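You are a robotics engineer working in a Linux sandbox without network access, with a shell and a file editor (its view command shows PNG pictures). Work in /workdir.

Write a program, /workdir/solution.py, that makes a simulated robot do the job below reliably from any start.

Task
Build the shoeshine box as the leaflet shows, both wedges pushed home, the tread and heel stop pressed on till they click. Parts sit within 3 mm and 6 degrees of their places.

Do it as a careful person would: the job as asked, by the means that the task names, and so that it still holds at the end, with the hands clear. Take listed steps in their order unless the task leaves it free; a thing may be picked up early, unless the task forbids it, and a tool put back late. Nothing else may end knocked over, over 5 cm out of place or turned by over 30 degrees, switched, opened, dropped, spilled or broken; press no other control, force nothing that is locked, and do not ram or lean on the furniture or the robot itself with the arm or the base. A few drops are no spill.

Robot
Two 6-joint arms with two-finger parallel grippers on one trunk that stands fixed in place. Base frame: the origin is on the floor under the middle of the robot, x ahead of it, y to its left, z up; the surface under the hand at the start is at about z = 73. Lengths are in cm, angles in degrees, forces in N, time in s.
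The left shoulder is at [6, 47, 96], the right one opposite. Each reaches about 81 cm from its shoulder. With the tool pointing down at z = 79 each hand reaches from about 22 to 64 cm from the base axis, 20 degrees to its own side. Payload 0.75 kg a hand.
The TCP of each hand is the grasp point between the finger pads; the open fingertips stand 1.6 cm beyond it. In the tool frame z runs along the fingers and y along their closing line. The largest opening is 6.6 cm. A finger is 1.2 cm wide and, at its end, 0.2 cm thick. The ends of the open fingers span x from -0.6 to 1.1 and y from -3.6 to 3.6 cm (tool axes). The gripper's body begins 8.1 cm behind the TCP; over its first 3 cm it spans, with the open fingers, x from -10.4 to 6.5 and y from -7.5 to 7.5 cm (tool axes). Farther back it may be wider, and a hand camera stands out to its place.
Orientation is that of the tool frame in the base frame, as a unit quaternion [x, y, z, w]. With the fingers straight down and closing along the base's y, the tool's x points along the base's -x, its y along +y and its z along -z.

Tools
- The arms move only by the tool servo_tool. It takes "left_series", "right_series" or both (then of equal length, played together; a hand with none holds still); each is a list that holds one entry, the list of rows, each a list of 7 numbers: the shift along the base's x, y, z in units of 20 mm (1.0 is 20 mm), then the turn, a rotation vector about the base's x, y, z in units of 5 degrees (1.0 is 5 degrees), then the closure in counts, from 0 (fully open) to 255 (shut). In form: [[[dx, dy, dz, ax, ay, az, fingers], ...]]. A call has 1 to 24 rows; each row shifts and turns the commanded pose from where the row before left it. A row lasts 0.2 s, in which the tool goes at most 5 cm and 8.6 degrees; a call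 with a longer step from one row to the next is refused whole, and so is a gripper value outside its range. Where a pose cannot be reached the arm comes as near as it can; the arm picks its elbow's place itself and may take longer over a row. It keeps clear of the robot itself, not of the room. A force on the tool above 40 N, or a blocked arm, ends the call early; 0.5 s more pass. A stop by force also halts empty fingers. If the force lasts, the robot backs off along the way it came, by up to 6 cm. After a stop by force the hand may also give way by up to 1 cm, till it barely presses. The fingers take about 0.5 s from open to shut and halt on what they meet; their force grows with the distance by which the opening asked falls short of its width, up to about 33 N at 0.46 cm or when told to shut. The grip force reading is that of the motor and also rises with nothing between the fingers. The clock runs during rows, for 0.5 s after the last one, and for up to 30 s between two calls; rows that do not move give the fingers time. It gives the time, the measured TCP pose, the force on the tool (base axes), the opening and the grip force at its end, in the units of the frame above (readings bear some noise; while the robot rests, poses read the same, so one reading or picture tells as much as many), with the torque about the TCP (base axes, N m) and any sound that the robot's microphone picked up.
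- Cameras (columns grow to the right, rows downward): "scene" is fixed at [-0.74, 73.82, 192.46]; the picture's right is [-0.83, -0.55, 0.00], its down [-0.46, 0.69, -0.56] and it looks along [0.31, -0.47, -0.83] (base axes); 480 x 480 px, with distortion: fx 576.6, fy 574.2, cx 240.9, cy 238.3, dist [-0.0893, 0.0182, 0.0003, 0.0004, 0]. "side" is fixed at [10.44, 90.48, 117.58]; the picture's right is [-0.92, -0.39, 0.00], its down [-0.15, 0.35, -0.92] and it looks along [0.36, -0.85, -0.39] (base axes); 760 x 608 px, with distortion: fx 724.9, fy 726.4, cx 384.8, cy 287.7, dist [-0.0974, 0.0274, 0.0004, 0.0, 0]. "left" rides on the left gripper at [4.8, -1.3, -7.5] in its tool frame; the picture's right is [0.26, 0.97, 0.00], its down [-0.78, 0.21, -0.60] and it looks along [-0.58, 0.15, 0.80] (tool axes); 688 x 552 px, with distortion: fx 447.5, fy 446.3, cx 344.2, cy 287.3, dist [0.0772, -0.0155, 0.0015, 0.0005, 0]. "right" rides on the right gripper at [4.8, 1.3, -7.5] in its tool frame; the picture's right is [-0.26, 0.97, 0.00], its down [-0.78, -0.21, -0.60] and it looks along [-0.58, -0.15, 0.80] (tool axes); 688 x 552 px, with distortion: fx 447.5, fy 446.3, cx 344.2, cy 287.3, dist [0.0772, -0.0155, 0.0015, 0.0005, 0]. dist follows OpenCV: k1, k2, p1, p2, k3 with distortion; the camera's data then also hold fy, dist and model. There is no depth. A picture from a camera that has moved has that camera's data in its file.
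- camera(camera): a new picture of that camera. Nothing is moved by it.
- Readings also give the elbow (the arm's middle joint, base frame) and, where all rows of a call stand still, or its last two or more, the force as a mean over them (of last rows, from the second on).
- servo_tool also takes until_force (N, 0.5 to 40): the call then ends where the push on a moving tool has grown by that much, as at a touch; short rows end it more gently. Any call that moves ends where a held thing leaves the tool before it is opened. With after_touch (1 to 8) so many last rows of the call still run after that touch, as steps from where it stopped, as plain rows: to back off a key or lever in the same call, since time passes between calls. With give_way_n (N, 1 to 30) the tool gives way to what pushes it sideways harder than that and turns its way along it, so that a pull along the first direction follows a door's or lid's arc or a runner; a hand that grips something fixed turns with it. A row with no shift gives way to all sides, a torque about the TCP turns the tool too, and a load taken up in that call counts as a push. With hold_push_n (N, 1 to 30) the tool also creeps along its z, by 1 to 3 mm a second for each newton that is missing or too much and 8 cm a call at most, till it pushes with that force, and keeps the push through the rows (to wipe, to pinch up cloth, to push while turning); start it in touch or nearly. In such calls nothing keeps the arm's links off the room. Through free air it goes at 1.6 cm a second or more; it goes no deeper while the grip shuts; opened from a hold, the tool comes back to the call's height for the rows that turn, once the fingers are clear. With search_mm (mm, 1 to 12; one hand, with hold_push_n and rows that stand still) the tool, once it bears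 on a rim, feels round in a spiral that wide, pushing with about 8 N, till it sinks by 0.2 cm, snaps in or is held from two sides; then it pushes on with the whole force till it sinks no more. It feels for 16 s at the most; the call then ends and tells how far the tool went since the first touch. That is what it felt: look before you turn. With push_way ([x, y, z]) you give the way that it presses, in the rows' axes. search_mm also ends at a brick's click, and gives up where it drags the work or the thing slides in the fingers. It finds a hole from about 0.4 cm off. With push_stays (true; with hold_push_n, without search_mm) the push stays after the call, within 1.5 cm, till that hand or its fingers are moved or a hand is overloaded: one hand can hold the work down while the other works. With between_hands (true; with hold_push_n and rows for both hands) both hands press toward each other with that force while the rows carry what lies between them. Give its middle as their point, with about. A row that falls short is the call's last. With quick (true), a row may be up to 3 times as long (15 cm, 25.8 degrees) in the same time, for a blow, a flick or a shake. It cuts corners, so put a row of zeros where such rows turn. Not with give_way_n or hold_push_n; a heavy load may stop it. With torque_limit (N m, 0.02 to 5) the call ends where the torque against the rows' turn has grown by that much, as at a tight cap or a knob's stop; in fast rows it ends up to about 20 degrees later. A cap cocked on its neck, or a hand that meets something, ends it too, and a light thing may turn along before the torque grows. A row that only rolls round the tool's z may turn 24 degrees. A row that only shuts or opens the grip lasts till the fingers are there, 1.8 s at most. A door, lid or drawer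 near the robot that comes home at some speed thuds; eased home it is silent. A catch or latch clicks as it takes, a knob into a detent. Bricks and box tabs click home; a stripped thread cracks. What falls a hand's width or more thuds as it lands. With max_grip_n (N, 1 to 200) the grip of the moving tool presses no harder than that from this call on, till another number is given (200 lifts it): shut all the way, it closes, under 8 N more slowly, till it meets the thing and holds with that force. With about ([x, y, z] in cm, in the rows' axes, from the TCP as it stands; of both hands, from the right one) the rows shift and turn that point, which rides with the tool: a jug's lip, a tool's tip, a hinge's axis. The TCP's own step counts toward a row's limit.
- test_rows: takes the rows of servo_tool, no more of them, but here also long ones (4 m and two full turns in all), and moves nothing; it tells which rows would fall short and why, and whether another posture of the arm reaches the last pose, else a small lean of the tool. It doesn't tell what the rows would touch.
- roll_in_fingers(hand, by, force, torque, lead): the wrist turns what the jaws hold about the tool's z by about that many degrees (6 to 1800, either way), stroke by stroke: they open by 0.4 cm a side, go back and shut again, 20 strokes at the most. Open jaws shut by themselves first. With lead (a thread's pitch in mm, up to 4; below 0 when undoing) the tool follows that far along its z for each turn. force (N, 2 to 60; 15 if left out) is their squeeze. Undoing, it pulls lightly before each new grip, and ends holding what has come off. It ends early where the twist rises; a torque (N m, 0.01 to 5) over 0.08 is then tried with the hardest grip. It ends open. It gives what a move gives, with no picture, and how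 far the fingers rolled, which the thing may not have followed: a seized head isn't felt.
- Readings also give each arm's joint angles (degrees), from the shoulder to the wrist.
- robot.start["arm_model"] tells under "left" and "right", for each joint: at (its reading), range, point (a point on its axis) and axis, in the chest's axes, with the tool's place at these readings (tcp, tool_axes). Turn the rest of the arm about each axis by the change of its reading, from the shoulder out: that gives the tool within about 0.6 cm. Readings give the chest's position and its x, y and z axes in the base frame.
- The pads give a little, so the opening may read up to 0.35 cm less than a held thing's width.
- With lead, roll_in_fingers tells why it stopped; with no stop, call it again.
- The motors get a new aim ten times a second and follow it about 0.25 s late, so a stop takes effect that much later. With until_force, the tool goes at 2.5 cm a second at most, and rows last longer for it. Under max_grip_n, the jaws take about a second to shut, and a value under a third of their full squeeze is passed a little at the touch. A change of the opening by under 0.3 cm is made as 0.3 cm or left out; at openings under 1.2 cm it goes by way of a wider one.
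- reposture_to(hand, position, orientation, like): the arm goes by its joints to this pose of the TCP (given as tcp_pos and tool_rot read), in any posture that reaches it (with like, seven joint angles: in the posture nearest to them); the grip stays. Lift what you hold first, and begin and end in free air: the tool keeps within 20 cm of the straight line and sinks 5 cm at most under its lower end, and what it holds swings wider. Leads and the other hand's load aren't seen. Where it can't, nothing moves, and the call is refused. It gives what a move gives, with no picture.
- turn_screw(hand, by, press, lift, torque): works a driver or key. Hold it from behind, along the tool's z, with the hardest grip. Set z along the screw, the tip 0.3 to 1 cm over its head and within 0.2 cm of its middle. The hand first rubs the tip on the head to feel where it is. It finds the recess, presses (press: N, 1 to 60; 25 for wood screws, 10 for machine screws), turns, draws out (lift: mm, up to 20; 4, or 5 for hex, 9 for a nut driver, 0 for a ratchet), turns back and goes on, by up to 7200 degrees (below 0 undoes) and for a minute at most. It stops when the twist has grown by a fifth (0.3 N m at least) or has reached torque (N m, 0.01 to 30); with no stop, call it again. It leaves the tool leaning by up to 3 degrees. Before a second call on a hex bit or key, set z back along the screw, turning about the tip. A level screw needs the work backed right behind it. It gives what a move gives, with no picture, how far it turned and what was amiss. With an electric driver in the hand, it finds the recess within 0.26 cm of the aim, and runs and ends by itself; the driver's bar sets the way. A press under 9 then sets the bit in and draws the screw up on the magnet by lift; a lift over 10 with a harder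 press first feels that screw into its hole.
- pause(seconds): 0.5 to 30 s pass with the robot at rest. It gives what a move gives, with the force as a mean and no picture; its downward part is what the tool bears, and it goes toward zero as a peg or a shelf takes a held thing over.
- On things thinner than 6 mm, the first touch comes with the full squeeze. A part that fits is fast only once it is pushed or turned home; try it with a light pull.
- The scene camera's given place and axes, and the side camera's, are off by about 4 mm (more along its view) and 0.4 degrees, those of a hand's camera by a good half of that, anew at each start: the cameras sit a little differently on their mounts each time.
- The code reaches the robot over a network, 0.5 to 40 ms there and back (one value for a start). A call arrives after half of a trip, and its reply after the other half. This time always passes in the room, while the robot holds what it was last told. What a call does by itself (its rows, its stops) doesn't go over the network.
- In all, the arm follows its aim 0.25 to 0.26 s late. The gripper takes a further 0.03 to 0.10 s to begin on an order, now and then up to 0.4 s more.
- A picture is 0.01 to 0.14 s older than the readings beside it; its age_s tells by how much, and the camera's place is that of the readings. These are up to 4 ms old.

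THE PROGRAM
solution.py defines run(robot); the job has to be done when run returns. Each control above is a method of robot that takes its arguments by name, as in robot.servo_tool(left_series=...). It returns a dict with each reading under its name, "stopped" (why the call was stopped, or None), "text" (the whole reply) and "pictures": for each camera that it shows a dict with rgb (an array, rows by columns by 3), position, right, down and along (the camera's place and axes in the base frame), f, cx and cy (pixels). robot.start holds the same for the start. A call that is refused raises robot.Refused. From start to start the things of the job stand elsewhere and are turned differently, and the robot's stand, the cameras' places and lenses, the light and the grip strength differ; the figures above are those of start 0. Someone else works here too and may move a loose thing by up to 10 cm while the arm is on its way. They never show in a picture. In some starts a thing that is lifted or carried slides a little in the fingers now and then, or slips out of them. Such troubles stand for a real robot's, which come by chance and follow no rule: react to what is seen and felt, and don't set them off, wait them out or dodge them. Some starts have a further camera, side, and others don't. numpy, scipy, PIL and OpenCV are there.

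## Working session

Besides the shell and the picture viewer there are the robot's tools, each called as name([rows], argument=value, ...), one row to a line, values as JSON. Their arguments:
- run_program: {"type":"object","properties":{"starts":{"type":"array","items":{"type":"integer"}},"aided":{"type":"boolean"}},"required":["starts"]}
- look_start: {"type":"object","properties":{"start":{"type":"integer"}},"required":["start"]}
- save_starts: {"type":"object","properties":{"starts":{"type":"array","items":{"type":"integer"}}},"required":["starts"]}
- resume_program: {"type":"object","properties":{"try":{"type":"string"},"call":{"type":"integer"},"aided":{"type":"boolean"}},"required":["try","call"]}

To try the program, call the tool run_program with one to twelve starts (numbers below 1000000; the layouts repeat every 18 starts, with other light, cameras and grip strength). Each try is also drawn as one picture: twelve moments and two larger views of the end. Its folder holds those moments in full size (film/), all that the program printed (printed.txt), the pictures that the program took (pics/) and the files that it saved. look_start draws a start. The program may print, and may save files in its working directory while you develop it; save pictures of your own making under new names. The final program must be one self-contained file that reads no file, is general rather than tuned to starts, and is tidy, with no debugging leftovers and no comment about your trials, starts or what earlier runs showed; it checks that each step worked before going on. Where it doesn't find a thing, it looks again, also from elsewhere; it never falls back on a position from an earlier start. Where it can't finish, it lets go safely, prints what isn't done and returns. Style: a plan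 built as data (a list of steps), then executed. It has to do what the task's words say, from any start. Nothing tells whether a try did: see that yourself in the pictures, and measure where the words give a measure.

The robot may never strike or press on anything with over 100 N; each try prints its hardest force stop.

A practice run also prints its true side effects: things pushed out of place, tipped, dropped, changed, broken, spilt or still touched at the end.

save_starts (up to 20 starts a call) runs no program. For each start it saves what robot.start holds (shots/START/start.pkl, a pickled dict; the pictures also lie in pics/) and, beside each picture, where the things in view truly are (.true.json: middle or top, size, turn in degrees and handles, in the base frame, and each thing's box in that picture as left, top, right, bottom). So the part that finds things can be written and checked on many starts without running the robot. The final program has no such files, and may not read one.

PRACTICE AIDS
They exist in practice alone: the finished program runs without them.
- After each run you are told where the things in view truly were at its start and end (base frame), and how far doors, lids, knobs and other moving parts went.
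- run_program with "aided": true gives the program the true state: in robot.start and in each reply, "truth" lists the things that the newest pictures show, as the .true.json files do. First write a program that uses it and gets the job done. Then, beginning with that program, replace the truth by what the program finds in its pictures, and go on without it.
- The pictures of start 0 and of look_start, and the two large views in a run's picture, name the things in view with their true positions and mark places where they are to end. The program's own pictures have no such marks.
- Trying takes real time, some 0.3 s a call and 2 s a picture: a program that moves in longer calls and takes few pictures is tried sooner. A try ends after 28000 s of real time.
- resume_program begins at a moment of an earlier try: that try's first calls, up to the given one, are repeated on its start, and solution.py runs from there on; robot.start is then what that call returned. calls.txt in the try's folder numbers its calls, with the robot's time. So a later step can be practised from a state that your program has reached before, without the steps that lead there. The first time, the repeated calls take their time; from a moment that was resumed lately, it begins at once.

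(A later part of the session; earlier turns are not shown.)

```bash
cd /workdir; grep -n "PLATFORM" -A3 src/10_parts.py; cat > /tmp/t1.py <<'E'
exec(open('/workdir/dev/lab.py').read())
import gc
nom={h:Linkage(h) for h in SIDES}
def report(tag,h,pose,opening):
    hand=placed(pose,hand_balls(h,opening)); n=len(HAND_BALLS)
    d=STAND.distance(hand[:,:3])-hand[:,3]
    k=d[-n:].argmin()
    print(tag,h,pose[:3,3],'z',pose[:3,2],'x',pose[:3,0],'fing %.2f body %.2f'%(d[:-n].min(),d[-n:].min()),HAND_BALLS[k],hand[-n:][k])
for run in ['021_start32','024_start36','024_start42','028_start86','032_start126']:
    L=readlog(f'/workdir/runs/{run}/log.pkl')
    for i,(n,kw,r) in enumerate(L):
        for k,v in r.items():
            if 'out of reach' in k:
                h=k.split()[0]
                print(run,i,v[:100])
                report('   ',h,nom[h].forward(readq(r,h)),r[h+'_opening'])
    # closest approaches w/o complaint
    rows=[]
    for i,(n,kw,r) in enumerate(L):
        if n=='servo_tool' and not any('out of reach' in k for k in r):
            for h in SIDES:
                if h+'_series' in kw and r[h+'_tcp_pos'][0]<30:
                    pose=frame(Rotation.from_quat(r[h+'_tool_rot']).as_matrix(),r[h+'_tcp_pos'])
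                    hand=placed(pose,hand_balls(h,r[h+'_opening'])); d=STAND.distance(hand[:,:3])-hand[:,3]
                    rows.append((d.min(),i,h,pose,r[h+'_opening']))
    rows.sort(key=lambda a:a[0])
    for row in rows[:4]: report('  ok %d'%row[1],*row[2:])
    del L; gc.collect()
E
timeout 400 python /tmp/t1.py
```

```text
170:PLATFORM = Kind("platform", [Prism([oblong(14, 120, 11.2)], 78.3, 83.3, spacing=20)])
171-
172-
173-@dataclass(eq=False)
021_start32 763 row 1 (row 1: the arm would meet the robot's body; short by 0.6 cm and 0.0 degrees)
    left [23.1  48.49 83.54] z [ 0.01 -0.65 -0.76] x [-0.02 -0.76  0.65] fing 2.06 body 3.38 [ -9.6   0.  -11.2   2.9] [23.24 63.06 85.83  3.2 ]
021_start32 829 row 2 (row 2: the arm would meet the robot's body; short by 0.5 cm and 0.0 degrees)
    left [22.15 48.3  84.52] z [-0.01 -0.64 -0.77] x [ 0.06  0.77 -0.64] fing 1.87 body 3.03 [ 5.5  1.3 -8.   1.5] [21.22 57.71 87.09  1.8 ]
021_start32 898 row 1 (row 1: the arm would meet the robot's body; short by 0.5 cm and 0.0 degrees)
    left [22.96 48.58 83.58] z [ 0.   -0.64 -0.77] x [-0.03 -0.77  0.64] fing 2.06 body 3.46 [ -9.6   0.  -11.2   2.9] [23.23 63.13 86.01  3.2 ]
021_start32 965 row 1 (row 1: the arm would meet the robot's body; short by 0.5 cm and 0.0 degrees)
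    left [22.91 48.24 83.93] z [ 0.   -0.64 -0.76] x [ 0.03  0.76 -0.64] fing 2.00 body 3.00 [ 5.5  1.3 -8.   1.5] [21.77 57.63 86.47  1.8 ]
  ok 78 left [19.47  4.37 76.14] z [-0.33 -0.02 -0.94] x [ 0.94  0.04 -0.33] fing 0.20 body 1.00 [-2.    6.4  -8.65  1.2 ] [20.11 10.86 84.93  1.5 ]
  ok 79 left [19.46  4.27 75.93] z [-0.33 -0.02 -0.94] x [ 0.94  0.04 -0.33] fing 0.20 body 0.88 [-2.    6.4  -8.65  1.2 ] [20.12 10.74 84.73  1.5 ]
  ok 77 left [20.11  4.34 80.52] z [-0.33 -0.02 -0.94] x [ 0.94  0.04 -0.33] fing 0.90 body 5.01 [-2.    6.4  -8.65  1.2 ] [20.83 10.87 89.27  1.5 ]
  ok 959 left [22.46 47.17 85.31] z [-0.18 -0.6  -0.78] x [-0.08  0.8  -0.6 ] fing 1.00 body 4.78 [ 5.5  1.3 -8.   1.5] [22.19 56.42 88.52  1.8 ]
024_start36 1063 row 7 (row 7: the arm would meet the robot's body; short by 0.6 cm and 0.0 degrees)
    right [ 21.43 -23.36  75.18] z [-0.3  -0.36 -0.88] x [-0.3   0.91 -0.27] fing 1.10 body 0.11 [ 1.   -4.8  -8.65  1.2 ] [ 19.4  -20.17  84.38   1.5 ]
  ok 1419 right [ 25.02 -14.38  75.02] z [-0.06  0.71 -0.7 ] x [ 0.07 -0.7  -0.72] fing 2.10 body -0.70 [-2.    6.4  -8.65  1.2 ] [ 19.03 -19.73  82.46   1.5 ]
  ok 1420 right [ 25.04 -14.2   74.51] z [-0.06  0.72 -0.7 ] x [ 0.06 -0.69 -0.72] fing 2.10 body -0.70 [-2.    6.4  -8.65  1.2 ] [ 19.02 -19.55  81.92   1.5 ]
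  ok 1418 right [ 25.05 -14.46  74.9 ] z [-0.06  0.71 -0.7 ] x [ 0.06 -0.7  -0.71] fing 2.10 body -0.60 [-2.    6.4  -8.65  1.2 ] [ 19.06 -19.73  82.4    1.5 ]
  ok 1421 right [ 25.15 -14.16  74.52] z [-0.05  0.72 -0.7 ] x [ 0.07 -0.69 -0.72] fing 1.30 body -0.60 [-2.    6.4  -8.65  1.2 ] [ 19.1  -19.52  81.9    1.5 ]
024_start42 481 row 23 (row 23: the arm would meet the robot's body; short by 1.4 cm and 0.0 degrees)
    left [12.05  0.85 90.15] z [ 0.94 -0.   -0.34] x [0.34 0.01 0.94] fing 5.89 body 2.91 [ -9.6   0.  -11.2   2.9] [-1.72  0.79 84.87  3.2 ]
  ok 625 right [26.47 -1.89 74.78] z [ 0.02 -0.02 -1.  ] x [ 0.05 -1.    0.02] fing 4.70 body 0.10 [-2.    6.4  -8.65  1.2 ] [19.82 -0.05 83.27  1.5 ]
  ok 626 right [26.48 -1.87 74.81] z [ 0.02 -0.02 -1.  ] x [ 0.05 -1.    0.02] fing 3.90 body 0.10 [-2.    6.4  -8.65  1.2 ] [19.83 -0.03 83.3   1.5 ]
  ok 645 left [26.15 -2.4  75.14] z [-0.01 -0.15 -0.99] x [ 0.01  0.99 -0.15] fing 3.80 body 0.19 [-0.5   6.4  -8.65  1.2 ] [19.85 -1.57 83.84  1.5 ]
  ok 624 right [26.47 -1.91 75.41] z [ 0.02 -0.02 -1.  ] x [ 0.05 -1.    0.02] fing 4.70 body 0.21 [-2.    6.4  -8.65  1.2 ] [19.82 -0.07 83.9   1.5 ]
028_start86 412 row 2 (row 2: the arm would meet the robot's body; short by 0.4 cm and 0.0 degrees)
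    left [23.24 48.56 83.13] z [-0.   -0.74 -0.67] x [ 0.02  0.67 -0.74] fing 1.47 body 2.16 [ 5.5  1.3 -8.   1.5] [22.05 58.2  84.42  1.8 ]
  ok 483 left [20.81 26.99 81.56] z [-0.74 -0.02 -0.67] x [ 0.67 -0.07 -0.74] fing 1.10 body 7.91 [-2.    6.4  -8.65  1.2 ] [26.14 33.66 88.41  1.5 ]
  ok 482 left [20.83 27.01 78.12] z [-0.74 -0.01 -0.67] x [ 0.67 -0.06 -0.74] fing 1.46 body 6.39 [-2.   -6.4  -8.65  1.2 ] [25.72 20.86 85.74  1.5 ]
  ok 411 left [23.13 48.53 83.74] z [-0.   -0.75 -0.67] x [ 0.03  0.67 -0.74] fing 1.66 body 2.35 [ 5.5  1.3 -8.   1.5] [22.02 58.19 84.96  1.8 ]
  ok 399 left [23.44 35.83 84.45] z [-0.3   0.73 -0.61] x [0.14 0.67 0.73] fing 1.66 body 4.06 [ -9.6   0.  -11.2   2.9] [25.43 21.21 84.26  3.2 ]
032_start126 1061 row 1 (row 1: the arm would meet the robot's body; short by 0.3 cm and 0.0 degrees)
    right [ 21.49 -23.31  74.87] z [-0.31 -0.35 -0.88] x [-0.3   0.92 -0.26] fing 1.20 body -0.04 [ 1.   -6.4  -8.65  1.2 ] [ 18.09 -20.58  84.76   1.5 ]
032_start126 1126 row 4 (row 4: the arm would meet the robot's body; short by 0.5 cm and 0.0 degrees)
    right [ 21.42 -23.28  75.09] z [-0.31 -0.36 -0.88] x [-0.3   0.92 -0.26] fing 1.20 body 0.16 [ 1.   -4.8  -8.65  1.2 ] [ 19.5  -20.17  84.34   1.5 ]
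032_start126 1191 row 4 (row 4: the arm would meet the robot's body; short by 0.5 cm and 0.0 degrees)
    right [ 21.41 -23.25  75.13] z [-0.32 -0.35 -0.88] x [-0.3   0.92 -0.26] fing 1.20 body 0.19 [ 1.   -4.8  -8.65  1.2 ] [ 19.53 -20.14  84.38   1.5 ]
032_start126 1256 row 4 (row 4: the arm would meet the robot's body; short by 0.4 cm and 0.0 degrees)
    right [ 21.49 -23.2   75.03] z [-0.32 -0.36 -0.88] x [-0.31  0.91 -0.26] fing 1.20 body 0.12 [ 1.   -6.4  -8.65  1.2 ] [ 18.17 -20.37  84.92   1.5 ]
032_start126 1325 row 4 (row 4: the arm would meet the robot's body; short by 0.3 cm and 0.0 degrees)
    right [ 24.04 -23.48  76.52] z [ 0.04  0.   -1.  ] x [-0.41 -0.91 -0.02] fing 1.80 body 0.13 [ 1.    6.4  -8.65  1.2 ] [ 17.47 -21.77  84.93   1.5 ]
  ok 718 right [26.2   6.03 75.23] z [ 0.06  0.12 -0.99] x [-0.08  0.99  0.11] fing 1.80 body -0.49 [ 1.   -6.4  -8.65  1.2 ] [19.23  5.54 83.47  1.5 ]
  ok 719 right [26.22  6.08 75.24] z [ 0.06  0.12 -0.99] x [-0.08  0.99  0.11] fing 1.30 body -0.48 [ 1.   -6.4  -8.65  1.2 ] [19.25  5.59 83.48  1.5 ]
  ok 717 right [26.32  6.15 76.01] z [ 0.06  0.11 -0.99] x [-0.07  0.99  0.11] fing 2.00 body -0.07 [-0.5  -6.4  -8.65  1.2 ] [19.45  4.24 84.08  1.5 ]
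  ok 1060 right [ 21.56 -23.22  74.99] z [-0.31 -0.35 -0.88] x [-0.31  0.92 -0.26] fing 1.30 body 0.08 [ 1.   -6.4  -8.65  1.2 ] [ 18.18 -20.48  84.88   1.5 ]
```

```bash
cd /workdir; cat > /tmp/e.py <<'E'
exec(open('/tmp/ed.py').read())
sub('40','''    fingers = hand[..., :-len(HAND_BALLS), :3]
    slab = STAND.distance(fingers.reshape(-1, 3)).reshape(fingers.shape[:-1]).min(-1)
    return np.maximum(0.9 - slab, (3.6 - gap_to_base(arm, hand)) / 1.5).clip(0)
''','''    fingers, body = (STAND.distance(balls[..., :3].reshape(-1, 3)).reshape(balls.shape[:-1]) - balls[..., 3] for balls
                     in (hand[..., :-len(HAND_BALLS), :], hand[..., -len(HAND_BALLS):, :] + (0.7, 0, -0.8, 0)))
    return np.max([0.9 - fingers.min(-1), -body.min(-1), (3.6 - gap_to_base(arm, hand)) / 1.5], 0).clip(0)
''')
sub('40','''    for tool in scene.shunned:
        alike = np.abs((stops * tool)[..., 1:3].sum(-2)).min(-1) > 0.96
        cost += SHUNNED * (alike & (np.abs(stops - tool)[..., 3].max(-1) < 1.5)).any(0)
''','''    cost += scene.dislike(stops)
''')
sub('40','''    def gaps(self, balls, things):
''','''    def dislike(self, stops):
        """The cost of passing tool poses (along the first axis) that are like those that have led to trouble."""
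        cost = np.zeros(stops.shape[1:-2])
        for tool in self.shunned:
            alike = np.abs((stops * tool)[..., 1:3].sum(-2)).min(-1) > 0.96
            cost += SHUNNED * (alike & (np.abs(stops - tool)[..., 3].max(-1) < 1.5)).any(0)
        return cost

    def gaps(self, balls, things):
''')
sub('40','''    q = arm.solve(np.stack([backed(starts), starts, ends, backed(ends)]))
''','''    stops = np.stack([backed(starts), starts, ends, backed(ends)])
    q = arm.solve(stops)
''')
sub('40','''             + 4 * np.abs(POKES[..., 2, 0] * way[2]))
''','''             + 4 * np.abs(POKES[..., 2, 0] * way[2]) + scene.dislike(stops))
''')
sub('40','''            total = costs[some] + tightness(gap, 0.15) + 10 * crowding(arm, q[1, some], 0.0)
            return total.min(), poses[some[total.argmin()]]
    return np.inf, None
''','''            crowded = np.fmax(*crowding(arm, np.stack([q[1, some], arm.solve(poses[some])]), 0.0))
            total = costs[some] + tightness(gap, 0.15) + 10 * crowded
            best = min(best, (total.min(), poses[some[total.argmin()]]), key=cheapness)
            if not crowded[total.argmin()]:
                break
    return best
''')
sub('40','''    order = np.argsort(costs)[:np.isfinite(costs).sum()]
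''','''    order, best = np.argsort(costs)[:np.isfinite(costs).sum()], (np.inf, None)
''')
sub('55','''cheapness = itemgetter(0)
''','')
sub('40','''

def strain(q):''','''cheapness = itemgetter(0)


def strain(q):''')
E
python /tmp/e.py; grep -n "cheapness = " -B4 -A4 src/40_planning.py; grep -n "best_poke" src/*.py
cat > /tmp/t1.py <<'E'
exec(open('/workdir/dev/lab.py').read())
shop=ck('032_start126',1115); shop.rig.reply={'clock':5}
part=shop.loose(FOOTREST)[0]
for k in range(4):
    t=time.time(); r=best_rake(shop,part)
    if not r: print('none'); break
    arm,pose,coming,shift,hit=r
    print(time.time()-t,arm.side,pose[:3,3],pose[:3,2],pose[:3,0],coming,shift,hit,arm.solve(pose),crowding(arm,arm.solve(pose),0.0),crowding(arm,arm.solve(shifted(pose,-1.2*coming)),0.0))
    shop.scene.shunned.append(shifted(pose,-1.2*coming))
E
timeout 300 python /tmp/t1.py
```

```text
94-FAR, SHUNNED = 4.0, 25
95-LOW_SPOTS = np.array([(-0.35, 0, TIP, 0.04), (0.8, 0, TIP, 0.04), (5.5, 0, -8.0, 1.85), (-9.6, 0, -11.2, 3.25)])
96-POKES = np.array([turn(Z, a) @ turn(Y, 180 - lean) @ turn(Z, roll) for lean in (0, 15, 30, 45)
97-                  for a in range(0, 360, 20 if lean else 360) for roll in range(0, 360, 20)])
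98:cheapness = itemgetter(0)
99-
100-
101-def strain(q):
102-    """How near joint angles come to the arm's limits: 0 when easy, endless when beyond them."""
src/40_planning.py:298:def best_poke(scene, arm, part, point, way, shift, obstacle=None):
src/55_making_room.py:270:                poke, pose = best_poke(shop.scene, arm, part, point, coming, way * far)
src/55_making_room.py:338:    pokes = [(*best_poke(shop.scene, arm, rack, cheek, way, shift), arm) for arm in shop.arms]
src/65_pressing.py:77:        start = best_poke(shop.scene, arm, part, carry(part.pose, TOPS[part.kind]), -Z, -0.3 * Z, obstacle)[1]
3.4581148624420166 right [ 24.11 -24.52  75.89] [-0.26  0.   -0.97] [-0.17 -0.98  0.04] [-0. -0. -1.] [3.   0.06 0.  ] [] [ 46.24  23.76 126.12  12.03  40.63 -48.95] 0.0 0.0
3.4494597911834717 right [ 24.11 -24.64  75.89] [-0.24  0.09 -0.97] [-0.49 -0.87  0.04] [-0. -0. -1.] [3.   0.06 0.  ] [] [ 44.13  22.21 129.49  18.46  36.12 -36.97] 0.0 0.0
3.642285108566284 right [ 24.07 -24.41  75.89] [-0.24 -0.09 -0.97] [ 0.18 -0.98  0.04] [-0. -0. -1.] [3.   0.06 0.  ] [] [ 48.96  24.89 123.64   5.91  43.83 -61.02] 0.0 0.0
3.6914265155792236 right [ 23.99 -24.32  75.89] [-0.2  -0.17 -0.97] [ 0.5  -0.86  0.04] [-0. -0. -1.] [3.   0.06 0.  ] [] [ 52.04  25.5  122.3   -0.03  45.52 -73.2 ] 0.0 0.0
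```

```bash
cd /workdir; cat src/70_plan.py; bash dev/cut.sh 032_start128 560 600 | head -40; grep -h " rake " runs/0[23]*/out.txt | awk '{print $2,$3,$4,$5,$6,$7,$8,$9}' | grep -- "-1\.\]" | head -20
```

```text
# ---------------------------------------------------------------- the plan

@dataclass
class Step:
    name: str
    do: callable
    done: callable


def mounting(kind):
    return [Step(f"put in the {kind.name}" + f" no. {k + 1}" * (kind.count > 1),
                 lambda shop, seat=seat: mount(shop, kind, seat),
                 lambda shop, seat=seat: seated(shop, seat)) for k, seat in enumerate(SEATS[kind])]


def pressing(name, do, *kinds):
    count = sum(kind.count for kind in kinds)
    return Step(name, do, lambda shop: sum(part.home for part in shop.built(*kinds)) == count)


PLAN = [
    Step("find the kit", Workshop.first_survey, lambda shop: shop.scene.surroundings),
    Step("lay the floor ready", lay_floor, lambda shop: shop.box),
    *mounting(END),
    *mounting(SIDE),
    *mounting(DIVIDER),
    *mounting(BRIDGE),
    *mounting(WEDGE),
    pressing("push the wedges home", drive_wedges, WEDGE),
    *mounting(PILLAR),
    *mounting(FOOTREST),
    *mounting(TREAD),
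    *mounting(HEEL),
    pressing("press on the tread and the heel stop", click_on, TREAD, HEEL),
]
PATIENCE = 8


def execute(shop):
    """Does the first step that is not done, again and again. After trouble it takes stock and tries anew."""
    failures, last = dict.fromkeys([step.name for step in PLAN], 0), None
    while step := next((step for step in PLAN if not step.done(shop)), None):
        checkpoint(shop, step.name)
        try:
            if last and shop.scene.surroundings:
                shop.take_stock(getattr(last, "missing", None))
                adopt(shop)
            else:
                step.do(shop)
            last = None
        except (Trouble, ValueError, IndexError, cv2.error) as trouble:
            print(f"{step.name}: {trouble}")
            note(traceback.format_exc(-4))
            failures[step.name], last = failures[step.name] + 1, trouble
            if failures[step.name] > PATIENCE:
                return


def withdraw(shop):
    """Puts down whatever is still held, and takes the hands away."""
    for arm in shop.arms * 2:
        with suppress(Trouble):
            if arm.held and not arm.slipped:
                put_away(shop, arm)
        with suppress(Trouble):
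            shop.park(arm)


def run(robot):
    shop = Workshop(robot)
    try:
        execute(shop)
    finally:
        withdraw(shop)
    for step in PLAN:
        if not step.done(shop):
            print("not done:", step.name)
 565 hint heel stop 0.45 [0.17 0.1 0.13]
 565 scan heel stop 0.45 [0.17 0.1 0.13]
 565 scan heel stop 0.49 [0. 0.11 0.12]
 565 found heel stop [0.56 0.54 0.51] [28.13 -20.98 74.71] [-0.01 0.14 0.99]
 565 direct inf stop 12.6 [45.11 -19.29 73.64]
 565 grasp right heel stop 7.79 4.0 [0.07 0.59 -0.8 ] [0. 0.71 -0.71] [15.44 42.06 105.12 75.11 46.93 -132.58]
 568 fit 1 | heel stop 1 70 0.57 [0. -0.17 -0.02 0.18 0.03 -0.32]
 573 at grasp [0.02 0.1 -0.04 0.23 -0.11 0.3 ]
 574 closed 3.91 4.0 [0.05 0.1 -0.04 0.23 -0.06 0.14]
 579 fit 1 | heel stop 1 48 0.61 [-0. -0.09 -0.22 -1.7 -0.02 0.03]
 579 SLID heel stop 0.61 0.91 [-0.04 -0.25 -0.33 -23.05 -0.28 -0.43]
put in the bridge: the right arm stopped: stopped in row 10 (right hand): the force on the tool passed its limit at 40 N (the readings are from after the stop); the comma
 580 ==== checkpoint put in the bridge clock 1312.5 cpu 227
rake footrest right [-0. -0. -1.] [ 3.
rake bridge left [-0. -0. -1.] [ 3.
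rake bridge left [-0. -0. -1.] [-1.5 0.08
rake footrest right [-0. -0. -1.] [ 5.96
rake side board left [-0. -0. -1.] [-1.5
rake side board left [-0. -0. -1.] [-1.5
rake side board left [-0. -0. -1.] [-1.5
rake side board left [-0. -0. -1.] [-1.5
rake bridge right [-0. -0. -1.] [-1.5 -0.1
rake bridge left [-0. -0. -1.] [ 3.
rake bridge left [-0. -0. -1.] [ 3.
rake footrest right [-0. -0. -1.] [ 5.96
rake bridge left [-0. -0. -1.] [4.5 0.02
rake bridge left [-0. -0. -1.] [4.5 0.02
rake bridge left [-0. -0. -1.] [4.5 0.02
rake bridge left [-0. -0. -1.] [3. 0.01
rake footrest right [-0. -0. -1.] [ 3.
rake footrest right [-0. -0. -1.] [3. 0.05
```

```bash
cd /workdir; cat src/60_assembly.py src/65_pressing.py
```

```text
# ---------------------------------------------------------------- the box and its joints

SEATS = {
    FLOOR: [at()],
    END: [at(-11.5, 0, 1.7, 90), at(11.5, 0, 1.7, 90)],
    SIDE: [at(0, -6.2, 1.7), at(0, 6.2, 1.7)],
    DIVIDER: [at(-3.8, 0, 1.7, 90), at(3.8, 0, 1.7, 90)],
    BRIDGE: [at(0, 0, 15.2)],
    WEDGE: [at(12, 0, 16.6, 180), at(-12, 0, 16.6)],
    PILLAR: [at(5, 0, 16.6), at(-5, 0, 16.6)],
    FOOTREST: [at(0, 0, 20.0)],
    TREAD: [at(5, 0, 21.2)],
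    HEEL: [at(-7.6, 0, 21.2, 90)],
}


@dataclass
class Joint:
    """How a kind of part goes in: onto which kind, touching it where, and along which way of its own.

    Counted back along that way from the seat, it hovers at clear, meets its mate at entry and is let go at rest.
    """
    onto: Kind
    touches: list
    clear: float
    entry: float
    rest: float = 0.0
    spare: float = 0.3
    way: np.ndarray = field(default_factory=lambda: -Z)


JOINTS = {
    END: Joint(FLOOR, [(3.5, 0, 0), (-3.5, 0, 0)], 3.2, 1.2),
    SIDE: Joint(END, [(11.5, 0, 3.5), (-11.5, 0, 3.5)], 9.0, 3.5),
    DIVIDER: Joint(SIDE, [(6.2, 0, 3.5), (-6.2, 0, 3.5)], 9.0, 3.5),
    BRIDGE: Joint(END, [(11.5, 0, 4.0), (-11.5, 0, 4.0)], 6.3, 4.2),
    WEDGE: Joint(END, [(0.5, 0, 0.5)], 4.7, 2.9, 0.4, 1.0, X),
    PILLAR: Joint(BRIDGE, [(0, 0, 0)], 3.1, 1.1),
    FOOTREST: Joint(PILLAR, [(5, 0, 0.5), (-5, 0, 0.5)], 4.3, 1.1),
    TREAD: Joint(FOOTREST, [(2.2, 0, 0), (-2.2, 0, 0)], 2.8, 0.8, spare=0.6),
    HEEL: Joint(FOOTREST, [(1.3, 0, 0), (-1.3, 0, 0)], 2.8, 0.8, spare=0.6),
}


def mates(shop, kind, seat):
    """For each touch of a part in this seat, the part of the box that it touches there."""
    built = [thing for thing in shop.box if thing.kind is JOINTS[kind].onto]
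    return [min(built, key=lambda thing: np.linalg.norm(thing.seat[:3, 3] - point))
            for point in carry(seat, JOINTS[kind].touches)]


def target(shop, kind, seat):
    """The pose in which a part fits its mates as they truly stand."""
    touches, met = carry(seat, JOINTS[kind].touches), mates(shop, kind, seat)
    frames = [mate.pose @ inverse(mate.seat) for mate in met]
    points = np.array([carry(pose, point) for pose, point in zip(frames, touches)])
    yaw = heading(frames[0])
    if met[0] is not met[-1]:
        is_now, should = (np.degrees(np.arctan2(*(p[0] - p[1])[1::-1])) for p in (points, touches))
        yaw = is_now - should
    return frame(place=points.mean(0)) @ at(yaw=yaw) @ frame(place=-touches.mean(0)) @ seat


def drawn_back(kind, pose, far):
    """A part's pose so far before its seat. One that slides in sideways is kept a little above its bed."""
    way = JOINTS[kind].way
    return pose @ frame(place=-far * way + (1 + way[2]) * np.clip(0.1 * (far - 0.3), 0, 0.25) * Z)


def approach(kind, pose):
    """Where a part that belongs in a pose is let go, and the shifts from there that it passes on the way."""
    joint = JOINTS[kind]
    rest, *before = (drawn_back(kind, pose, far) for far in (joint.rest, joint.entry, joint.clear))
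    return rest, [stop[:3, 3] - rest[:3, 3] for stop in before]


def beside(kind, pose, goal):
    """How far each touch of a part lies from its place, in the part's axes."""
    return (carry(pose, JOINTS[kind].touches) - carry(goal, JOINTS[kind].touches)) @ goal[:3, :3]


def sits(kind, off):
    """Whether a part is far enough in. For a wedge, which is still to be pushed home, its tip is enough."""
    joint = JOINTS[kind]
    far = joint.entry - 0.4 if kind is WEDGE else joint.rest + joint.spare
    return (np.abs(off) < 0.35 + np.abs(joint.way) * (far - 0.35)).all()


def seated(shop, seat):
    return next((thing for thing in shop.box if thing.seat is seat), None)


# ---------------------------------------------------------------- getting the floor to where both hands can work

def foreseen(shop, part):
    """Where a loose part will go, its shifts on the way, and the things that will stand around by then."""
    kind, earlier = part.kind, list(SEATS)[:list(SEATS).index(part.kind)]
    free = [shop.site @ seat for seat in SEATS[kind] if not seated(shop, seat)]
    alike = sorted(shop.loose(kind), key=lambda thing: -thing.middle[1])
    pose = sorted(free, key=lambda pose: -pose[1, 3])[min(alike.index(part), len(free) - 1)]
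    built = [Thing(other, shop.site @ seat) for other in earlier for seat in SEATS[other]]
    return *approach(kind, pose), built + [thing for thing in shop.scene.but(part) if thing.kind not in earlier]


def move_aside(shop, part, waiting=()):
    note("move aside", part.kind.name, part.middle)
    fetch(shop, part, *foreseen(shop, part), waiting)


def drags(start, site):
    """Ways to slide the floor to a site, as equally many poses each: turning early, late, and either way round."""
    steps, ways = np.linspace(0, 1, 13), []
    swing = wrapped(heading(site) - heading(start), 180)
    angles = [swing, swing - 180 * np.sign(swing)] if abs(swing) > 70 else [swing]
    for angle, early in itertools.product(angles, (0.5, 0.1, 0.9)):
        turned, moved = (np.interp(steps, (0, 0.5, 1), (0, share, 1)) for share in (early, 1 - early))
        places = start[:2, 3] + moved[:, None] * (site - start)[:2, 3]
        ways.append(at(*places.T, TABLE, heading(start) + turned * angle))
    return np.array(ways)


def best_drag(shop, way, things):
    """The cost, arm and grasp for sliding the floor along a way by the strip beyond a slot, and how far that goes."""
    best, own = (np.inf, None, None, 0), np.array([grasp.cost for grasp in STRIP_GRASPS])
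    for arm in shop.arms:
        kept = np.argsort(hold_costs(shop.scene, arm, STRIP_GRASPS, way[:1], [], things)[0] + own)[:40]
        choices = [STRIP_GRASPS[g] for g in kept]
        along = np.maximum.accumulate(hold_costs(shop.scene, arm, choices, way[::2], [], things)) + own[kept]
        costs = (along + 3 * np.arange(len(along))[::-1, None])[2:]
        last, g = np.unravel_index(costs.argmin(), costs.shape)
        best = min(best, (costs[last, g], arm, choices[g], 2 * last + 5), key=cheapness)
    return best


def bridge_lane(shop, site):
    """The best place for the bridge to wait, between the site and the robot."""
    fixed, x = table_plan(shop.scene.of(RACK, TRAY, SIDE)), max(27.3, shop.scene.surroundings.edge + 3.3)

    def cost(lane):
        hit = [part for part in shop.loose(*SMALL_KINDS, FOOTREST) if gap_between([part], [lane]) < 1]
        return (abs(lane.middle[1] - site[1, 3]) / 4 + 20 * max(1.5 - fixed(lane.skin).min(), 0)
                + sum(part.kind.reach / 2 for part in hit))

    return min((Thing(BRIDGE, at(x, y, TABLE, 90)) for y in site[1, 3] + np.arange(-12, 13)), key=cost)


def choose_site(shop, bother):
    """Picks the place for the box, for easy reach and with few parts in the way. Returns the floor's way there.

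    The bother is the cost of moving the floor at all.
    """
    floor, surroundings = shop.needed(FLOOR)[0], shop.scene.surroundings
    solid = shop.scene.of(RACK, TRAY, SIDE, DIVIDER, END)
    fixed, rim, options = table_plan(solid), FLOOR.skin[FLOOR.skin[:, 2] > 1][::4], []
    loose = [(part.kind, part.skin[::len(part.kind.skin) // 40 + 1])
             for part in shop.loose(*SMALL_KINDS, BRIDGE, FOOTREST)]
    nearest = max(41, surroundings.edge + 16.8)
    grid = itertools.product(np.arange(nearest, 50), np.arange(-4, 9), (86, 91, 96))
    for x, y, yaw in [(*floor.pose[:2, 3], heading(floor.pose) % 180), *grid]:
        ways = drags(floor.pose, at(x, y, TABLE, yaw))
        points = carry(ways, rim)
        tight = np.minimum(fixed(points), surroundings.distance(points) + 0.5).min(2)
        costs = (((x - 38) / 2.7) ** 2 + ((y - 2.5) / 2.7) ** 2 + ((yaw - 91) / 5) ** 2
                 + max(0.8 * (x - 43) - y, 0) ** 2 + 2 * np.maximum(2 - tight[:, -1], 0) ** 2
                 + bother * bool(options) + 0.1 * np.arange(len(ways))
                 + 40 * np.maximum(np.minimum(tight[:, 0] - 0.3, 1.0) - tight.min(1), 0))
        evicts = np.zeros(len(ways), bool)
        for kind, skin in loose:
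            gaps = (np.abs(carry(inverse(ways), skin)[..., :2]) - FLOOR.half[:2]).max(-1).min(-1)
            crowded = (gaps.min(1) < np.minimum(gaps[:, 0] - 0.2, 0.8)) | (gaps[:, -1] < 1.2)
            if kind is BRIDGE:
                evicts = crowded = crowded | (np.abs(carry(inverse(ways[0, -1]), skin.mean(0))[:2]) < (19, 13.2)).all()
                into_lane = np.maximum(nearest - 9.7 - points[..., 0].min((1, 2)), 0)
                costs = costs + crowded * (2.5 + 40 * into_lane + 40 * (x < nearest))
            costs = costs + 1.5 * crowded
        options += zip(costs, ways, evicts)
    best = (np.inf,)
    for cost, way, evicts in sorted(options, key=cheapness)[:25]:
        if cost < best[0] - 1:
            moves = apart(way[0], way[-1])[0] + apart(way[0], way[-1])[1] > 1.5
            best = min(best, (cost + (best_drag(shop, way, solid)[0] if moves else 0), way, evicts), key=cheapness)
    if np.isinf(best[0]):
        raise Trouble("no hand can drag the floor")
    cost, way, evicts = best
    shop.site = at(*way[-1, :2, 3], TABLE, heading(way[-1]) % 180)
    shop.reserved = [Thing(FLOOR, pose) for pose in way] + [bridge_lane(shop, shop.site)] * int(evicts)
    note("site", cost, shop.site[:2, 3], heading(shop.site), "from", floor.pose[:2, 3], heading(floor.pose), "to", heading(way[-1]), evicts)
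    return way


def in_the_way(shop, cleared):
    """The next loose part that has to be moved before the floor goes to its site, if any."""
    swept, now = table_plan(shop.reserved[1:]), table_plan(shop.reserved[:1])
    for part in shop.loose(*SMALL_KINDS) + shop.loose(FOOTREST):
        gap = swept(part.skin).min()
        if gap < max(min(0.7, now(part.skin).min() - 0.3), 0.1):
            return part
        if gap < 10 and part not in cleared and part.kind is not FOOTREST:
            cleared.append(part)
            later = taking_cost(shop, part, foreseen(shop, part)[2])
            if later > min(taking_cost(shop, part, shop.scene.but(part)), 30) + 3:
                return part
    bridge, evicted = shop.needed(BRIDGE)[0], shop.reserved[-1].kind is BRIDGE
    if evicted and (bridge not in cleared or table_plan(shop.reserved[1:-1])(bridge.skin).min() < 0.1):
        cleared.append(bridge)
        return bridge
    return None


def drag(shop, floor, way):
    cost, arm, grasp, count = best_drag(shop, way, shop.scene.but(floor))
    if np.isinf(cost):
        near = sorted(shop.loose(*SMALL_KINDS), key=lambda part: table_plan(shop.reserved)(part.middle))
        if not near:
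            raise Trouble("no hand can drag the floor")
        return move_aside(shop, near[0])
    note(" drag", arm.side, cost, count, (floor.pose @ grasp.pose)[:3, 2:].T.ravel())
    shop.reach_for(arm, floor, grasp)
    tools = np.vstack([between(a, b, 0.6, 2) for a, b in zip(way, way[1:count])]) @ inverse(way[0]) @ arm.tool
    try:
        shop.rig.follow(arm, arm.solve(tools), dwell=2)
        lag = (tools[-1] - arm.tool)[:3, 3] * (1, 1, 0)
        shop.rig.slide(arm, shifted(tools[-1], lag.clip(-2, 2)), 0.4)
        shop.rig.slide(arm, arm.tool)
    finally:
        shop.let_go(arm)
        floor.pose = at(*floor.pose[:2, 3], TABLE, heading(floor.pose))
    shop.inspect(floor, 7)


def lay_floor(shop):
    """Clears a site that both hands reach well and drags the floor there."""
    floor, bridge, cleared, bother = shop.needed(FLOOR)[0], shop.needed(BRIDGE)[0], [], 3
    empty_hands(shop)
    shop.inspect(floor)
    for _ in range(16):
        way = choose_site(shop, bother)
        if taking_cost(shop, bridge, []) > AWKWARD:
            shop.inspect(bridge)
            loosen(shop, bridge)
        elif part := in_the_way(shop, cleared):
            move_aside(shop, part)
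        elif sum(apart(way[0], way[-1])) > 1.5:
            drag(shop, floor, way)
            bother *= 1.6
        else:
            floor.pose, floor.seat, shop.reserved = shop.site, SEATS[FLOOR][0], []
            return
    raise Trouble("the floor does not get to its site")


# ---------------------------------------------------------------- putting parts into their seats

DITHER = np.array([(0, 0), (0, 0), (1, 0), (-1, 0), (0, 1), (0, -1), (1, 1), (-1, -1), (1, -1), (-1, 1)]) * 0.1


def measure_box(shop, views, own=(), groups=(), shift=0.25):
    """Measures the box as a whole, and then some of its parts each on its own."""
    whole = Group([thing for thing in shop.box if not any(thing in group.things for group in groups)],
                  lying(shift, 3 * shift, 0.05, 0.1))
    shop.measure(views, [whole, *groups])
    if shop.has_moved(views, whole, lying(1.5, 5, 0.01, 0.01)):
        shop.measure(views, [whole, *groups])
    if whole.support < 0.35:
        raise Trouble("the box is not where it was")
    singles = [Group([thing], lying(0.06, 0.4, 0.04, 0.3)) for thing in own]
    shop.measure(views, singles + [Group(g.things, g.spread / 3) for g in groups], 4)


class Insertion:
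    """Guides the part that an arm holds into its seat, while the other hand watches."""

    def __init__(self, shop, arm, seat):
        self.shop, self.rig, self.arm, self.seat, self.part = shop, shop.rig, arm, seat, arm.held
        self.kind, self.joint, self.eye = arm.held.kind, JOINTS[arm.held.kind], shop.rig.other(arm)
        self.mates, self.aside = list(dict.fromkeys(mates(shop, self.kind, seat))), np.zeros(3)

    @property
    def goal(self):
        return target(self.shop, self.kind, self.seat)

    @property
    def tip(self):
        return carry(self.part.pose, np.mean(self.joint.touches, 0))

    @property
    def lefts(self):
        """How far each touch of the part still is from its place."""
        return -beside(self.kind, self.part.pose, self.goal) @ self.joint.way

    @property
    def left(self):
        return self.lefts.mean()

    @property
    def off(self):
        """How far the part's touches lie beside their way."""
        return beside(self.kind, self.part.pose, drawn_back(self.kind, self.goal, self.left))

    def tool_at(self, far):
        return drawn_back(self.kind, self.goal, far) @ frame(place=self.aside) @ inverse(self.arm.grasp)

    def hover(self, far):
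        return self.tool_at(far)

    def dip(self):
        """Goes a little way into the mouth, and deeper if that leaves a doubt. Says whether the part has gone in."""
        for depth, surely_out, surely_in in ((0.5, 0.12, 0.33), (0.78, 0.45, 0.45)):
            self.rig.slide(self.arm, self.tool_at(self.joint.entry - depth), 0.2)
            sunk = self.joint.entry - self.left
            note("  dip", depth, sunk)
            if not surely_out < sunk < surely_in:
                return sunk >= surely_in

    def draw_back(self, far):
        self.rig.slide(self.arm, shifted(self.arm.tool, (self.left - far) * self.goal[:3, :3] @ self.joint.way), 0.5)

    def watch(self, views, count, shift):
        shop, arm = self.shop, self.arm
        shop.check_grip(arm)
        mouth = carry(drawn_back(self.kind, self.goal, self.joint.entry), np.mean(self.joint.touches, 0))
        last = self.tool_at(self.joint.rest)
        views = shop.look(self.eye, [self.part, *self.mates], mouth, count, [*views, shop.picture(arm)],
                          spared=arm.solve(np.array([last, backed(last)])))
        held = shop.in_hand(arm, shift, 12 * shift)
        measure_box(shop, views, self.mates, [held], shift)
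        if shop.has_slid(arm, views, held.support):
            measure_box(shop, views, self.mates, [shop.in_hand(arm, 0.1, 1.2)], shift)
        note("  seen", self.left, self.off.ravel())
        return views

    def astray(self, tool):
        """How far the part's touches lie beside where they would be with the tool in a pose."""
        off = beside(self.kind, self.part.pose, tool @ self.arm.grasp)
        return np.abs(off * (1 - np.abs(self.joint.way))).max()

    def enter(self):
        """Feels for the mouth of the joint, with a new look after each miss."""
        arm, joint, near = self.arm, self.joint, self.joint.entry + 0.4
        views = self.watch([], 2, 0.22)
        self.rig.settle(arm, self.hover(joint.clear), self.tip, (0.15, 0.15, 0.3))
        for attempt, aside in enumerate(DITHER):
            self.aside = np.r_[aside, 0] if joint.way[2] else np.r_[0, aside]
            self.rig.settle(arm, self.hover(near), self.tip, (0.08, 0.08, 0.2), 0.8)
            earlier = [] if attempt else views
            self.watch([*earlier, self.shop.picture(self.eye)], 2 if attempt else 3, 0.12 if attempt else 0.08)
            if self.astray(self.hover(near)) > 0.06:
                self.rig.settle(arm, self.hover(near), self.tip, (0.05, 0.05, 0.2))
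            note("  mouth", self.left, self.off.ravel())
            entered = self.dip()
            note("  pecked", self.left, self.off.ravel(), self.rig.reply[arm.side + "_wrist_force"])
            if entered and not self.caught() and self.push_in():
                return
            self.draw_back(near)
        raise Trouble(f"the {self.kind.name} does not go in")

    def caught(self):
        """Says whether a long part has gone in at one end only and swung in the fingers. That swing is taken back."""
        if np.ptp(self.joint.touches, axis=0).max() < 9:
            return False
        self.watch([self.shop.picture(self.eye)], 0, 0.12)
        if np.ptp(self.lefts) < 0.35 or self.lefts.max() < self.joint.entry - 0.25:
            return False
        note("  CAUGHT", self.lefts)
        self.rig.slide(self.arm, self.tool_at(self.lefts.max()), 0.2)
        return True

    def push_in(self):
        """Pushes on in short steps, and says whether the part got to where it is let go."""
        stalls, rest = 0, self.joint.rest
        while self.left > rest + 0.06 and stalls < 2:
            before = self.left
            self.rig.slide(self.arm, self.tool_at(max(before - 0.9, rest - 0.25 - 0.2 * stalls)), 0.3)
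            note("  pushed", self.left, self.off.ravel(), self.rig.reply[self.arm.side + "_wrist_force"])
            stalls += self.left > before - 0.1
        return self.left < rest + max(self.joint.spare, 0.4 * (self.joint.entry - rest))

    def run(self):
        """Puts the part in and lets it go. A hold that fails twice is not used again."""
        self.arm.tries += 1
        with self.shop.shunning(self.tool_at(self.joint.rest)) if self.arm.tries > 1 else nullcontext():
            self.shop.travel(self.arm, self.hover(self.joint.clear))
            try:
                self.enter()
            except Trouble:
                self.draw_back(self.joint.clear)
                raise
        self.rig.slide(self.arm, self.arm.tool)
        self.part.seat = self.seat
        self.shop.let_go(self.arm)


class SlantedInsertion(Insertion):
    """An end board's tab has no lead-in across its thickness. So the board is held aslant, one edge of the tab
    is dipped into the slot and laid against its wall, and the board is raised upright along that wall."""

    SLANT, SLACK = 20, 0.33
    STOPS = [(0.2, 0.33, 1.0), (0.22, -0.1, 0.92), (0.4, -0.3, 0.75), (0.62, -0.45, 0.55)]

    def __init__(self, shop, arm, seat):
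        super().__init__(shop, arm, seat)
        self.wall = min((1, -1), key=self.cost)

    def cost(self, wall):
        poses = np.array([self.slanted(wall, depth, self.SLACK, 1) for depth in (-2, 0.2)])
        costs = hold_costs(self.shop.scene, self.arm, [self.arm.hold], poses, [], self.shop.scene.but(self.part))
        return min(costs.max(), 2 * SHUNNED + strain(self.arm.solve(poses @ inverse(self.arm.grasp))).max())

    def slanted(self, wall, depth, slack, share):
        """The board's pose with its tab so deep in the slot and so far from a wall, at a share of the whole slant."""
        over_wall = frame(turn(X, -wall * share * self.SLANT), self.aside + wall * (0.66 - slack) * Y)
        return self.goal @ over_wall @ at(0, -wall * 0.6, self.joint.entry - depth)

    def hover(self, far):
        return self.slanted(self.wall, self.joint.entry - far, self.SLACK, 1) @ inverse(self.arm.grasp)

    def dip(self):
        stops = [self.slanted(self.wall, *stop) @ inverse(self.arm.grasp) for stop in self.STOPS]
        self.rig.settle(self.arm, stops[0], self.tip, (0.15, 0.15, 0.08), 0.25, 2)
        note("  dipped", twist_to(stops[0] @ self.arm.grasp, self.part.pose))
        path = [self.rig.line(self.arm, end, 0.2, start) for start, end in zip(stops, stops[1:])]
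        self.rig.follow(self.arm, np.vstack(path), dwell=2)
        return self.left < self.joint.entry - 0.2


def misfit(shop, part, count=2):
    """Looks at a part in the box, and returns for each of its touches how far that is from its place.

    If the part does not show, that is unknown, and the next look for it starts from its place.
    """
    joint, eye = JOINTS[part.kind], max(shop.arms, key=lambda arm: np.linalg.norm(arm.tool[:3, 3] - part.middle))
    views = shop.look(eye, [part], part.middle, count, [shop.picture(arm) for arm in shop.arms])
    group = Group([part], spread(part.pose, 0.12 + 0.15 * np.abs(joint.way), np.full(3, 8 / max(part.kind.reach, 4))))
    measure_box(shop, views, groups=[group])
    goal = target(shop, part.kind, part.seat)
    off = beside(part.kind, part.pose, goal)
    note(" MISFIT", part.kind.name, off.ravel(), spin_of(goal[:3, :3].T @ part.pose[:3, :3]), group.support)
    if group.support < 0.42:
        part.pose, off = goal, off * np.nan
    return off


def litter(shop):
    """The loose parts that lie in or on the box, or where one of its parts belongs."""
    floor, held = shop.built(FLOOR)[0], [arm.held for arm in shop.arms]
    room, over = [Thing(kind, floor.pose @ seat) for kind in JOINTS for seat in SEATS[kind]], table_plan([floor])
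    return [part for part in shop.loose() if part not in held and (
        over(part.middle) < 0 or gap_between([part], room) < (0.5 if part.skin[:, 2].min() > TABLE + 3 else -0.1))]


def mount(shop, kind, seat):
    """Takes a loose part of this kind and puts it into its seat, after clearing the box of what lies on it."""
    for part in litter(shop):
        if part.kind is not kind:
            empty_hands(shop)
            move_aside(shop, part)
    pose, shifts = approach(kind, target(shop, kind, seat))
    arm = next((arm for arm in shop.arms if arm.held and arm.held.kind is kind and hold_costs(
        shop.scene, arm, [arm.hold], pose[None], shifts, shop.scene.but(arm.held)).max() < SHUNNED), None)
    if arm is None or litter(shop):
        empty_hands(shop)
        part = min(shop.needed(kind), key=lambda thing: min(best_transfer(shop, thing, pose, shifts).cost, 50)
                   + 0.05 * np.linalg.norm(thing.middle - pose[:3, 3]) - 60 * (thing in litter(shop)))
        fetch(shop, part, pose, shifts)
        arm = next(arm for arm in shop.arms if arm.held)
    empty_hands(shop, arm)
    part = arm.held
    (SlantedInsertion if kind is END else Insertion)(shop, arm, seat).run()
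    if not sits(kind, misfit(shop, part)) and not sits(kind, misfit(shop, part, 3)):
        part.seat = None
        raise Trouble(f"the {kind.name} does not sit right")


def adopt(shop):
    """Counts those loose parts to the box that have fallen into their seats."""
    for kind, joint in JOINTS.items():
        for seat, part in itertools.product(SEATS[kind], shop.loose(kind)):
            if len(shop.built(joint.onto)) == joint.onto.count and not seated(shop, seat) and part.seat is None:
                goal = target(shop, kind, seat)
                pose = min(part.pose @ kind.twins, key=lambda twin: apart(twin, goal)[1])
                held = any(arm.held is part for arm in shop.arms)
                if not held and apart(pose, goal)[1] < 10 and sits(kind, beside(kind, pose, goal)):
                    part.pose, part.seat = pose, seat


# ---------------------------------------------------------------- pressing parts home

TOPS = {TREAD: (0, 0, 0.8), HEEL: (0, 0, 1.4)}


@dataclass
class Push:
    """A hand that pushes a part along a way, from the pose in which it begins to."""
    arm: Arm
    part: Thing
    start: np.ndarray
    way: np.ndarray

    @property
    def gone(self):
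        return (carry(self.arm.tool, TIP * Z) - carry(self.start, TIP * Z)) @ self.way


def lean_on(rig, pushes, forces, enough):
    """Pushes with both hands at once, with one force after the other, till that is enough; then eases off."""
    try:
        for force in forces:
            aims = {push.arm: [push.arm.aim_to_push(shifted(push.start, push.gone * push.way), force * push.way)] * 3
                    for push in pushes}
            short = rig.play(aims)
            note("  lean", force, [round(p.gone, 2) for p in pushes], [(carry(p.arm.tool, TIP * Z) - carry(p.start, TIP * Z)) for p in pushes], [rig.reply[p.arm.side + "_wrist_force"] for p in pushes], short)
            if short or enough():
                break
    finally:
        rig.play({push.arm: [push.arm.aim_for(push.arm.q)] * 3 for push in pushes})


def left_to_right(parts):
    return sorted(parts, key=lambda part: -part.middle[1])


def drive_wedges(shop):
    """Takes a wedge in each hand and pushes both inward at once till they bind, so that the box stays put."""
    rig, wedges, pushes, travels = shop.rig, left_to_right(shop.built(WEDGE)), [], []
    choices = [grasp for grasp in GRASPS[WEDGE] if grasp.width == 1.0]
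    for arm in shop.arms:
        shop.park(arm)
    try:
        for arm, wedge in zip(shop.arms, wedges):
            other, home = rig.other(arm), target(shop, WEDGE, wedge.seat)
            way = home[:3, 0]
            shift = ((home - wedge.pose)[:3, 3] @ way + 0.3) * way
            ends = np.array([wedge.pose, shifted(wedge.pose, shift)])
            costs = hold_costs(shop.scene, arm, choices, ends, [], shop.scene.but(wedge)).max(0)
            postures = arm.solve(wedge.pose @ np.array([grasp.pose for grasp in choices]))
            costs[~(ball_gap(bulk(arm, postures), bulk(other, other.q)) > 3)] = np.inf
            if np.isinf(costs.min()):
                raise Trouble("no hand gets at the wedge")
            shop.reach_for(arm, wedge, choices[costs.argmin()])
            pushes.append(Push(arm, wedge, arm.tool, way))
            travels.append((home - wedge.pose)[:3, 3] @ way)
        note(" travels", travels)
        for push, travel in zip(pushes, travels):
            rig.slide(push.arm, shifted(push.start, max(travel, 0) * push.way), 0.2)
        lean_on(rig, pushes, (2, 3, 4, 4, 4), lambda: sum(push.gone for push in pushes) > sum(travels) + 0.45)
    finally:
        for push in pushes:
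            shop.let_go(push.arm)
    for wedge in wedges:
        wedge.home = misfit(shop, wedge)[0, 0] > -0.05
    if not all(wedge.home for wedge in wedges):
        raise Trouble("the wedges are not home")


def click_on(shop):
    """Presses on the tread and the heel stop at once with shut fingertips, so that the footrest stays level."""
    rig, parts, pushes, obstacle = shop.rig, left_to_right(shop.built(TREAD, HEEL)), [], None
    for arm, part in zip(shop.arms, parts):
        shop.park(arm)
        start = best_poke(shop.scene, arm, part, carry(part.pose, TOPS[part.kind]), -Z, -0.3 * Z, obstacle)[1]
        if start is None:
            raise Trouble(f"no fingertip gets at the {part.kind.name}")
        pushes.append(Push(arm, part, start, -Z))
        obstacle = bulk(arm, arm.solve(np.array([start, backed(start, 5.5)]))).reshape(-1, 4)
        note(" poke", arm.side, start[:3, 2], start[:3, 1], arm.solve(start))
    for push in pushes:
        rig.grip(push.arm, 0)
        shop.travel(push.arm, backed(push.start, 5.5), 0.5)
    for push in pushes:
        rig.settle(push.arm, shifted(push.start, 0.6 * Z), within=(0.12, 0.12, 0.15), step=0.8)
    try:
        rig.play({push.arm: push.arm.aims_along(rig.line(push.arm, push.start, 0.2), 1) for push in pushes})
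        lean_on(rig, pushes, (5, 10, 15, 20, 24, 28, 28, 31, 31, 34, 34, 37, 37, 40), lambda: rig.snaps >= len(parts))
    finally:
        rig.play({push.arm: push.arm.aims_along(rig.line(push.arm, shifted(push.start, Z), 0.4), 1) for push in pushes})
        for push in pushes:
            rig.slide(push.arm, backed(push.arm.tool), 0.8)
    for part in parts:
        part.home = misfit(shop, part)[:, 2].mean() < (0.2 if rig.snaps >= len(parts) else 0.03)
    if not all(part.home for part in parts):
        raise Trouble("the tread or the heel stop is not home")
```

```bash
cd /workdir; cat > /tmp/e.py <<'E'
exec(open('/tmp/ed.py').read())
sub('50','''        self.has_slid(arm, views, held.support)
        goal = pose @ inverse(arm.grasp)
''','''        if self.has_slid(arm, views, held.support) and np.isinf(
                hold_costs(self.scene, arm, [arm.hold], pose[None], [], self.scene.but(part))).all():
            raise Trouble(f"the {part.kind.name} has slid too far in the fingers to be put down there")
        goal = pose @ inverse(arm.grasp)
''')
sub('55','''    rig.settle(arm, backed(start, 1.8), within=(0.15, 0.15, 0.3), tries=3)
    rig.settle(arm, start, within=(0.2, 0.2, 0.12), step=0.5, tries=3)
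    path = [rig.line(arm, pressed, 0.3), rig.line(arm, shifted(pressed, stroke), 0.3, pressed)]
    rig.follow(arm, np.vstack(path), dwell=2)
''','''    with shop.shunning(start):
        rig.settle(arm, backed(start, 1.8), within=(0.15, 0.15, 0.3), tries=3)
        rig.settle(arm, start, within=(0.2, 0.2, 0.12), step=0.5, tries=3)
        path = [rig.line(arm, pressed, 0.3), rig.line(arm, shifted(pressed, stroke), 0.3, pressed)]
        rig.follow(arm, np.vstack(path), dwell=2)
''')
E
python /tmp/e.py; bash dev/b.sh "RESUME=('032_start126',1115)
PATIENCE=5"
```

```text
(no output)
```

resume_program(try="032_start126", call=1115, aided=true)

```text
start 126: the program ran to its end; ended at 3235 s after 327 calls; force stops 0; side effects: none; picture: runs/033_start126/film.png
truly, at the start (base frame, cm): box floor middle [47.6, 10.3, 73.8], turned -81.0 degrees; red side board middle [27.9, 36.3, 77.3], turned -90.0 degrees; red side board middle [33.3, 36.3, 77.3], turned -90.0 degrees; divider middle [38.7, 36.3, 77.3], turned -90.0 degrees; divider middle [44.1, 36.3, 77.3], turned -90.0 degrees; end board middle [49.5, 36.3, 83.2], turned -90.0 degrees; end board middle [54.9, 36.3, 83.2], turned -90.0 degrees; bridge board middle [25.3, 3.6, 73.7], turned -92.0 degrees; red wedge middle [32.8, -8.6, 73.8], turned -67.0 degrees; pillar middle [41.4, -9.1, 75.8], turned 8.0 degrees; red wedge middle [30.7, -36.2, 73.8], turned -79.0 degrees; pillar middle [52.0, -8.1, 75.8], turned 74.0 degrees; footrest middle [24.2, -24.6, 73.6], turned -88.0 degrees; brass heel stop middle [43.9, -15.4, 74.1], turned 90.0 degrees; rubber tread middle [27.9, 8.4, 74.5], turned 157.0 degrees; board stand middle [41.4, 36.3, 74.6], turned -90.0 degrees
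truly, at the end (base frame, cm): box floor middle [43.9, 3.1, 73.8], turned -85.0 degrees; red side board middle [37.7, 2.6, 78.2], turned 95.0 degrees; red side board middle [50.0, 3.6, 78.2], turned 95.0 degrees; divider middle [43.6, 6.8, 78.2], turned -175.0 degrees; divider middle [44.2, -0.7, 78.2], turned -175.0 degrees; end board middle [42.9, 14.6, 82.9], turned 5.0 degrees; end board middle [44.8, -8.4, 82.9], turned -175.0 degrees; bridge board middle [43.8, 3.1, 88.9], turned -85.0 degrees; red wedge middle [42.9, 14.9, 90.4], turned 95.0 degrees; pillar middle [43.5, 8.1, 91.3], turned 121.0 degrees; red wedge middle [44.8, -8.7, 90.4], turned -85.0 degrees; pillar middle [44.3, -1.9, 91.3], turned 73.0 degrees; footrest middle [43.9, 3.1, 93.6], turned 94.0 degrees; brass heel stop middle [44.4, -4.5, 94.5], turned 94.0 degrees; rubber tread middle [43.5, 8.1, 94.2], turned 94.0 degrees; timer knob middle [29.5, 63.0, 73.9], turned -40.0 degrees
```

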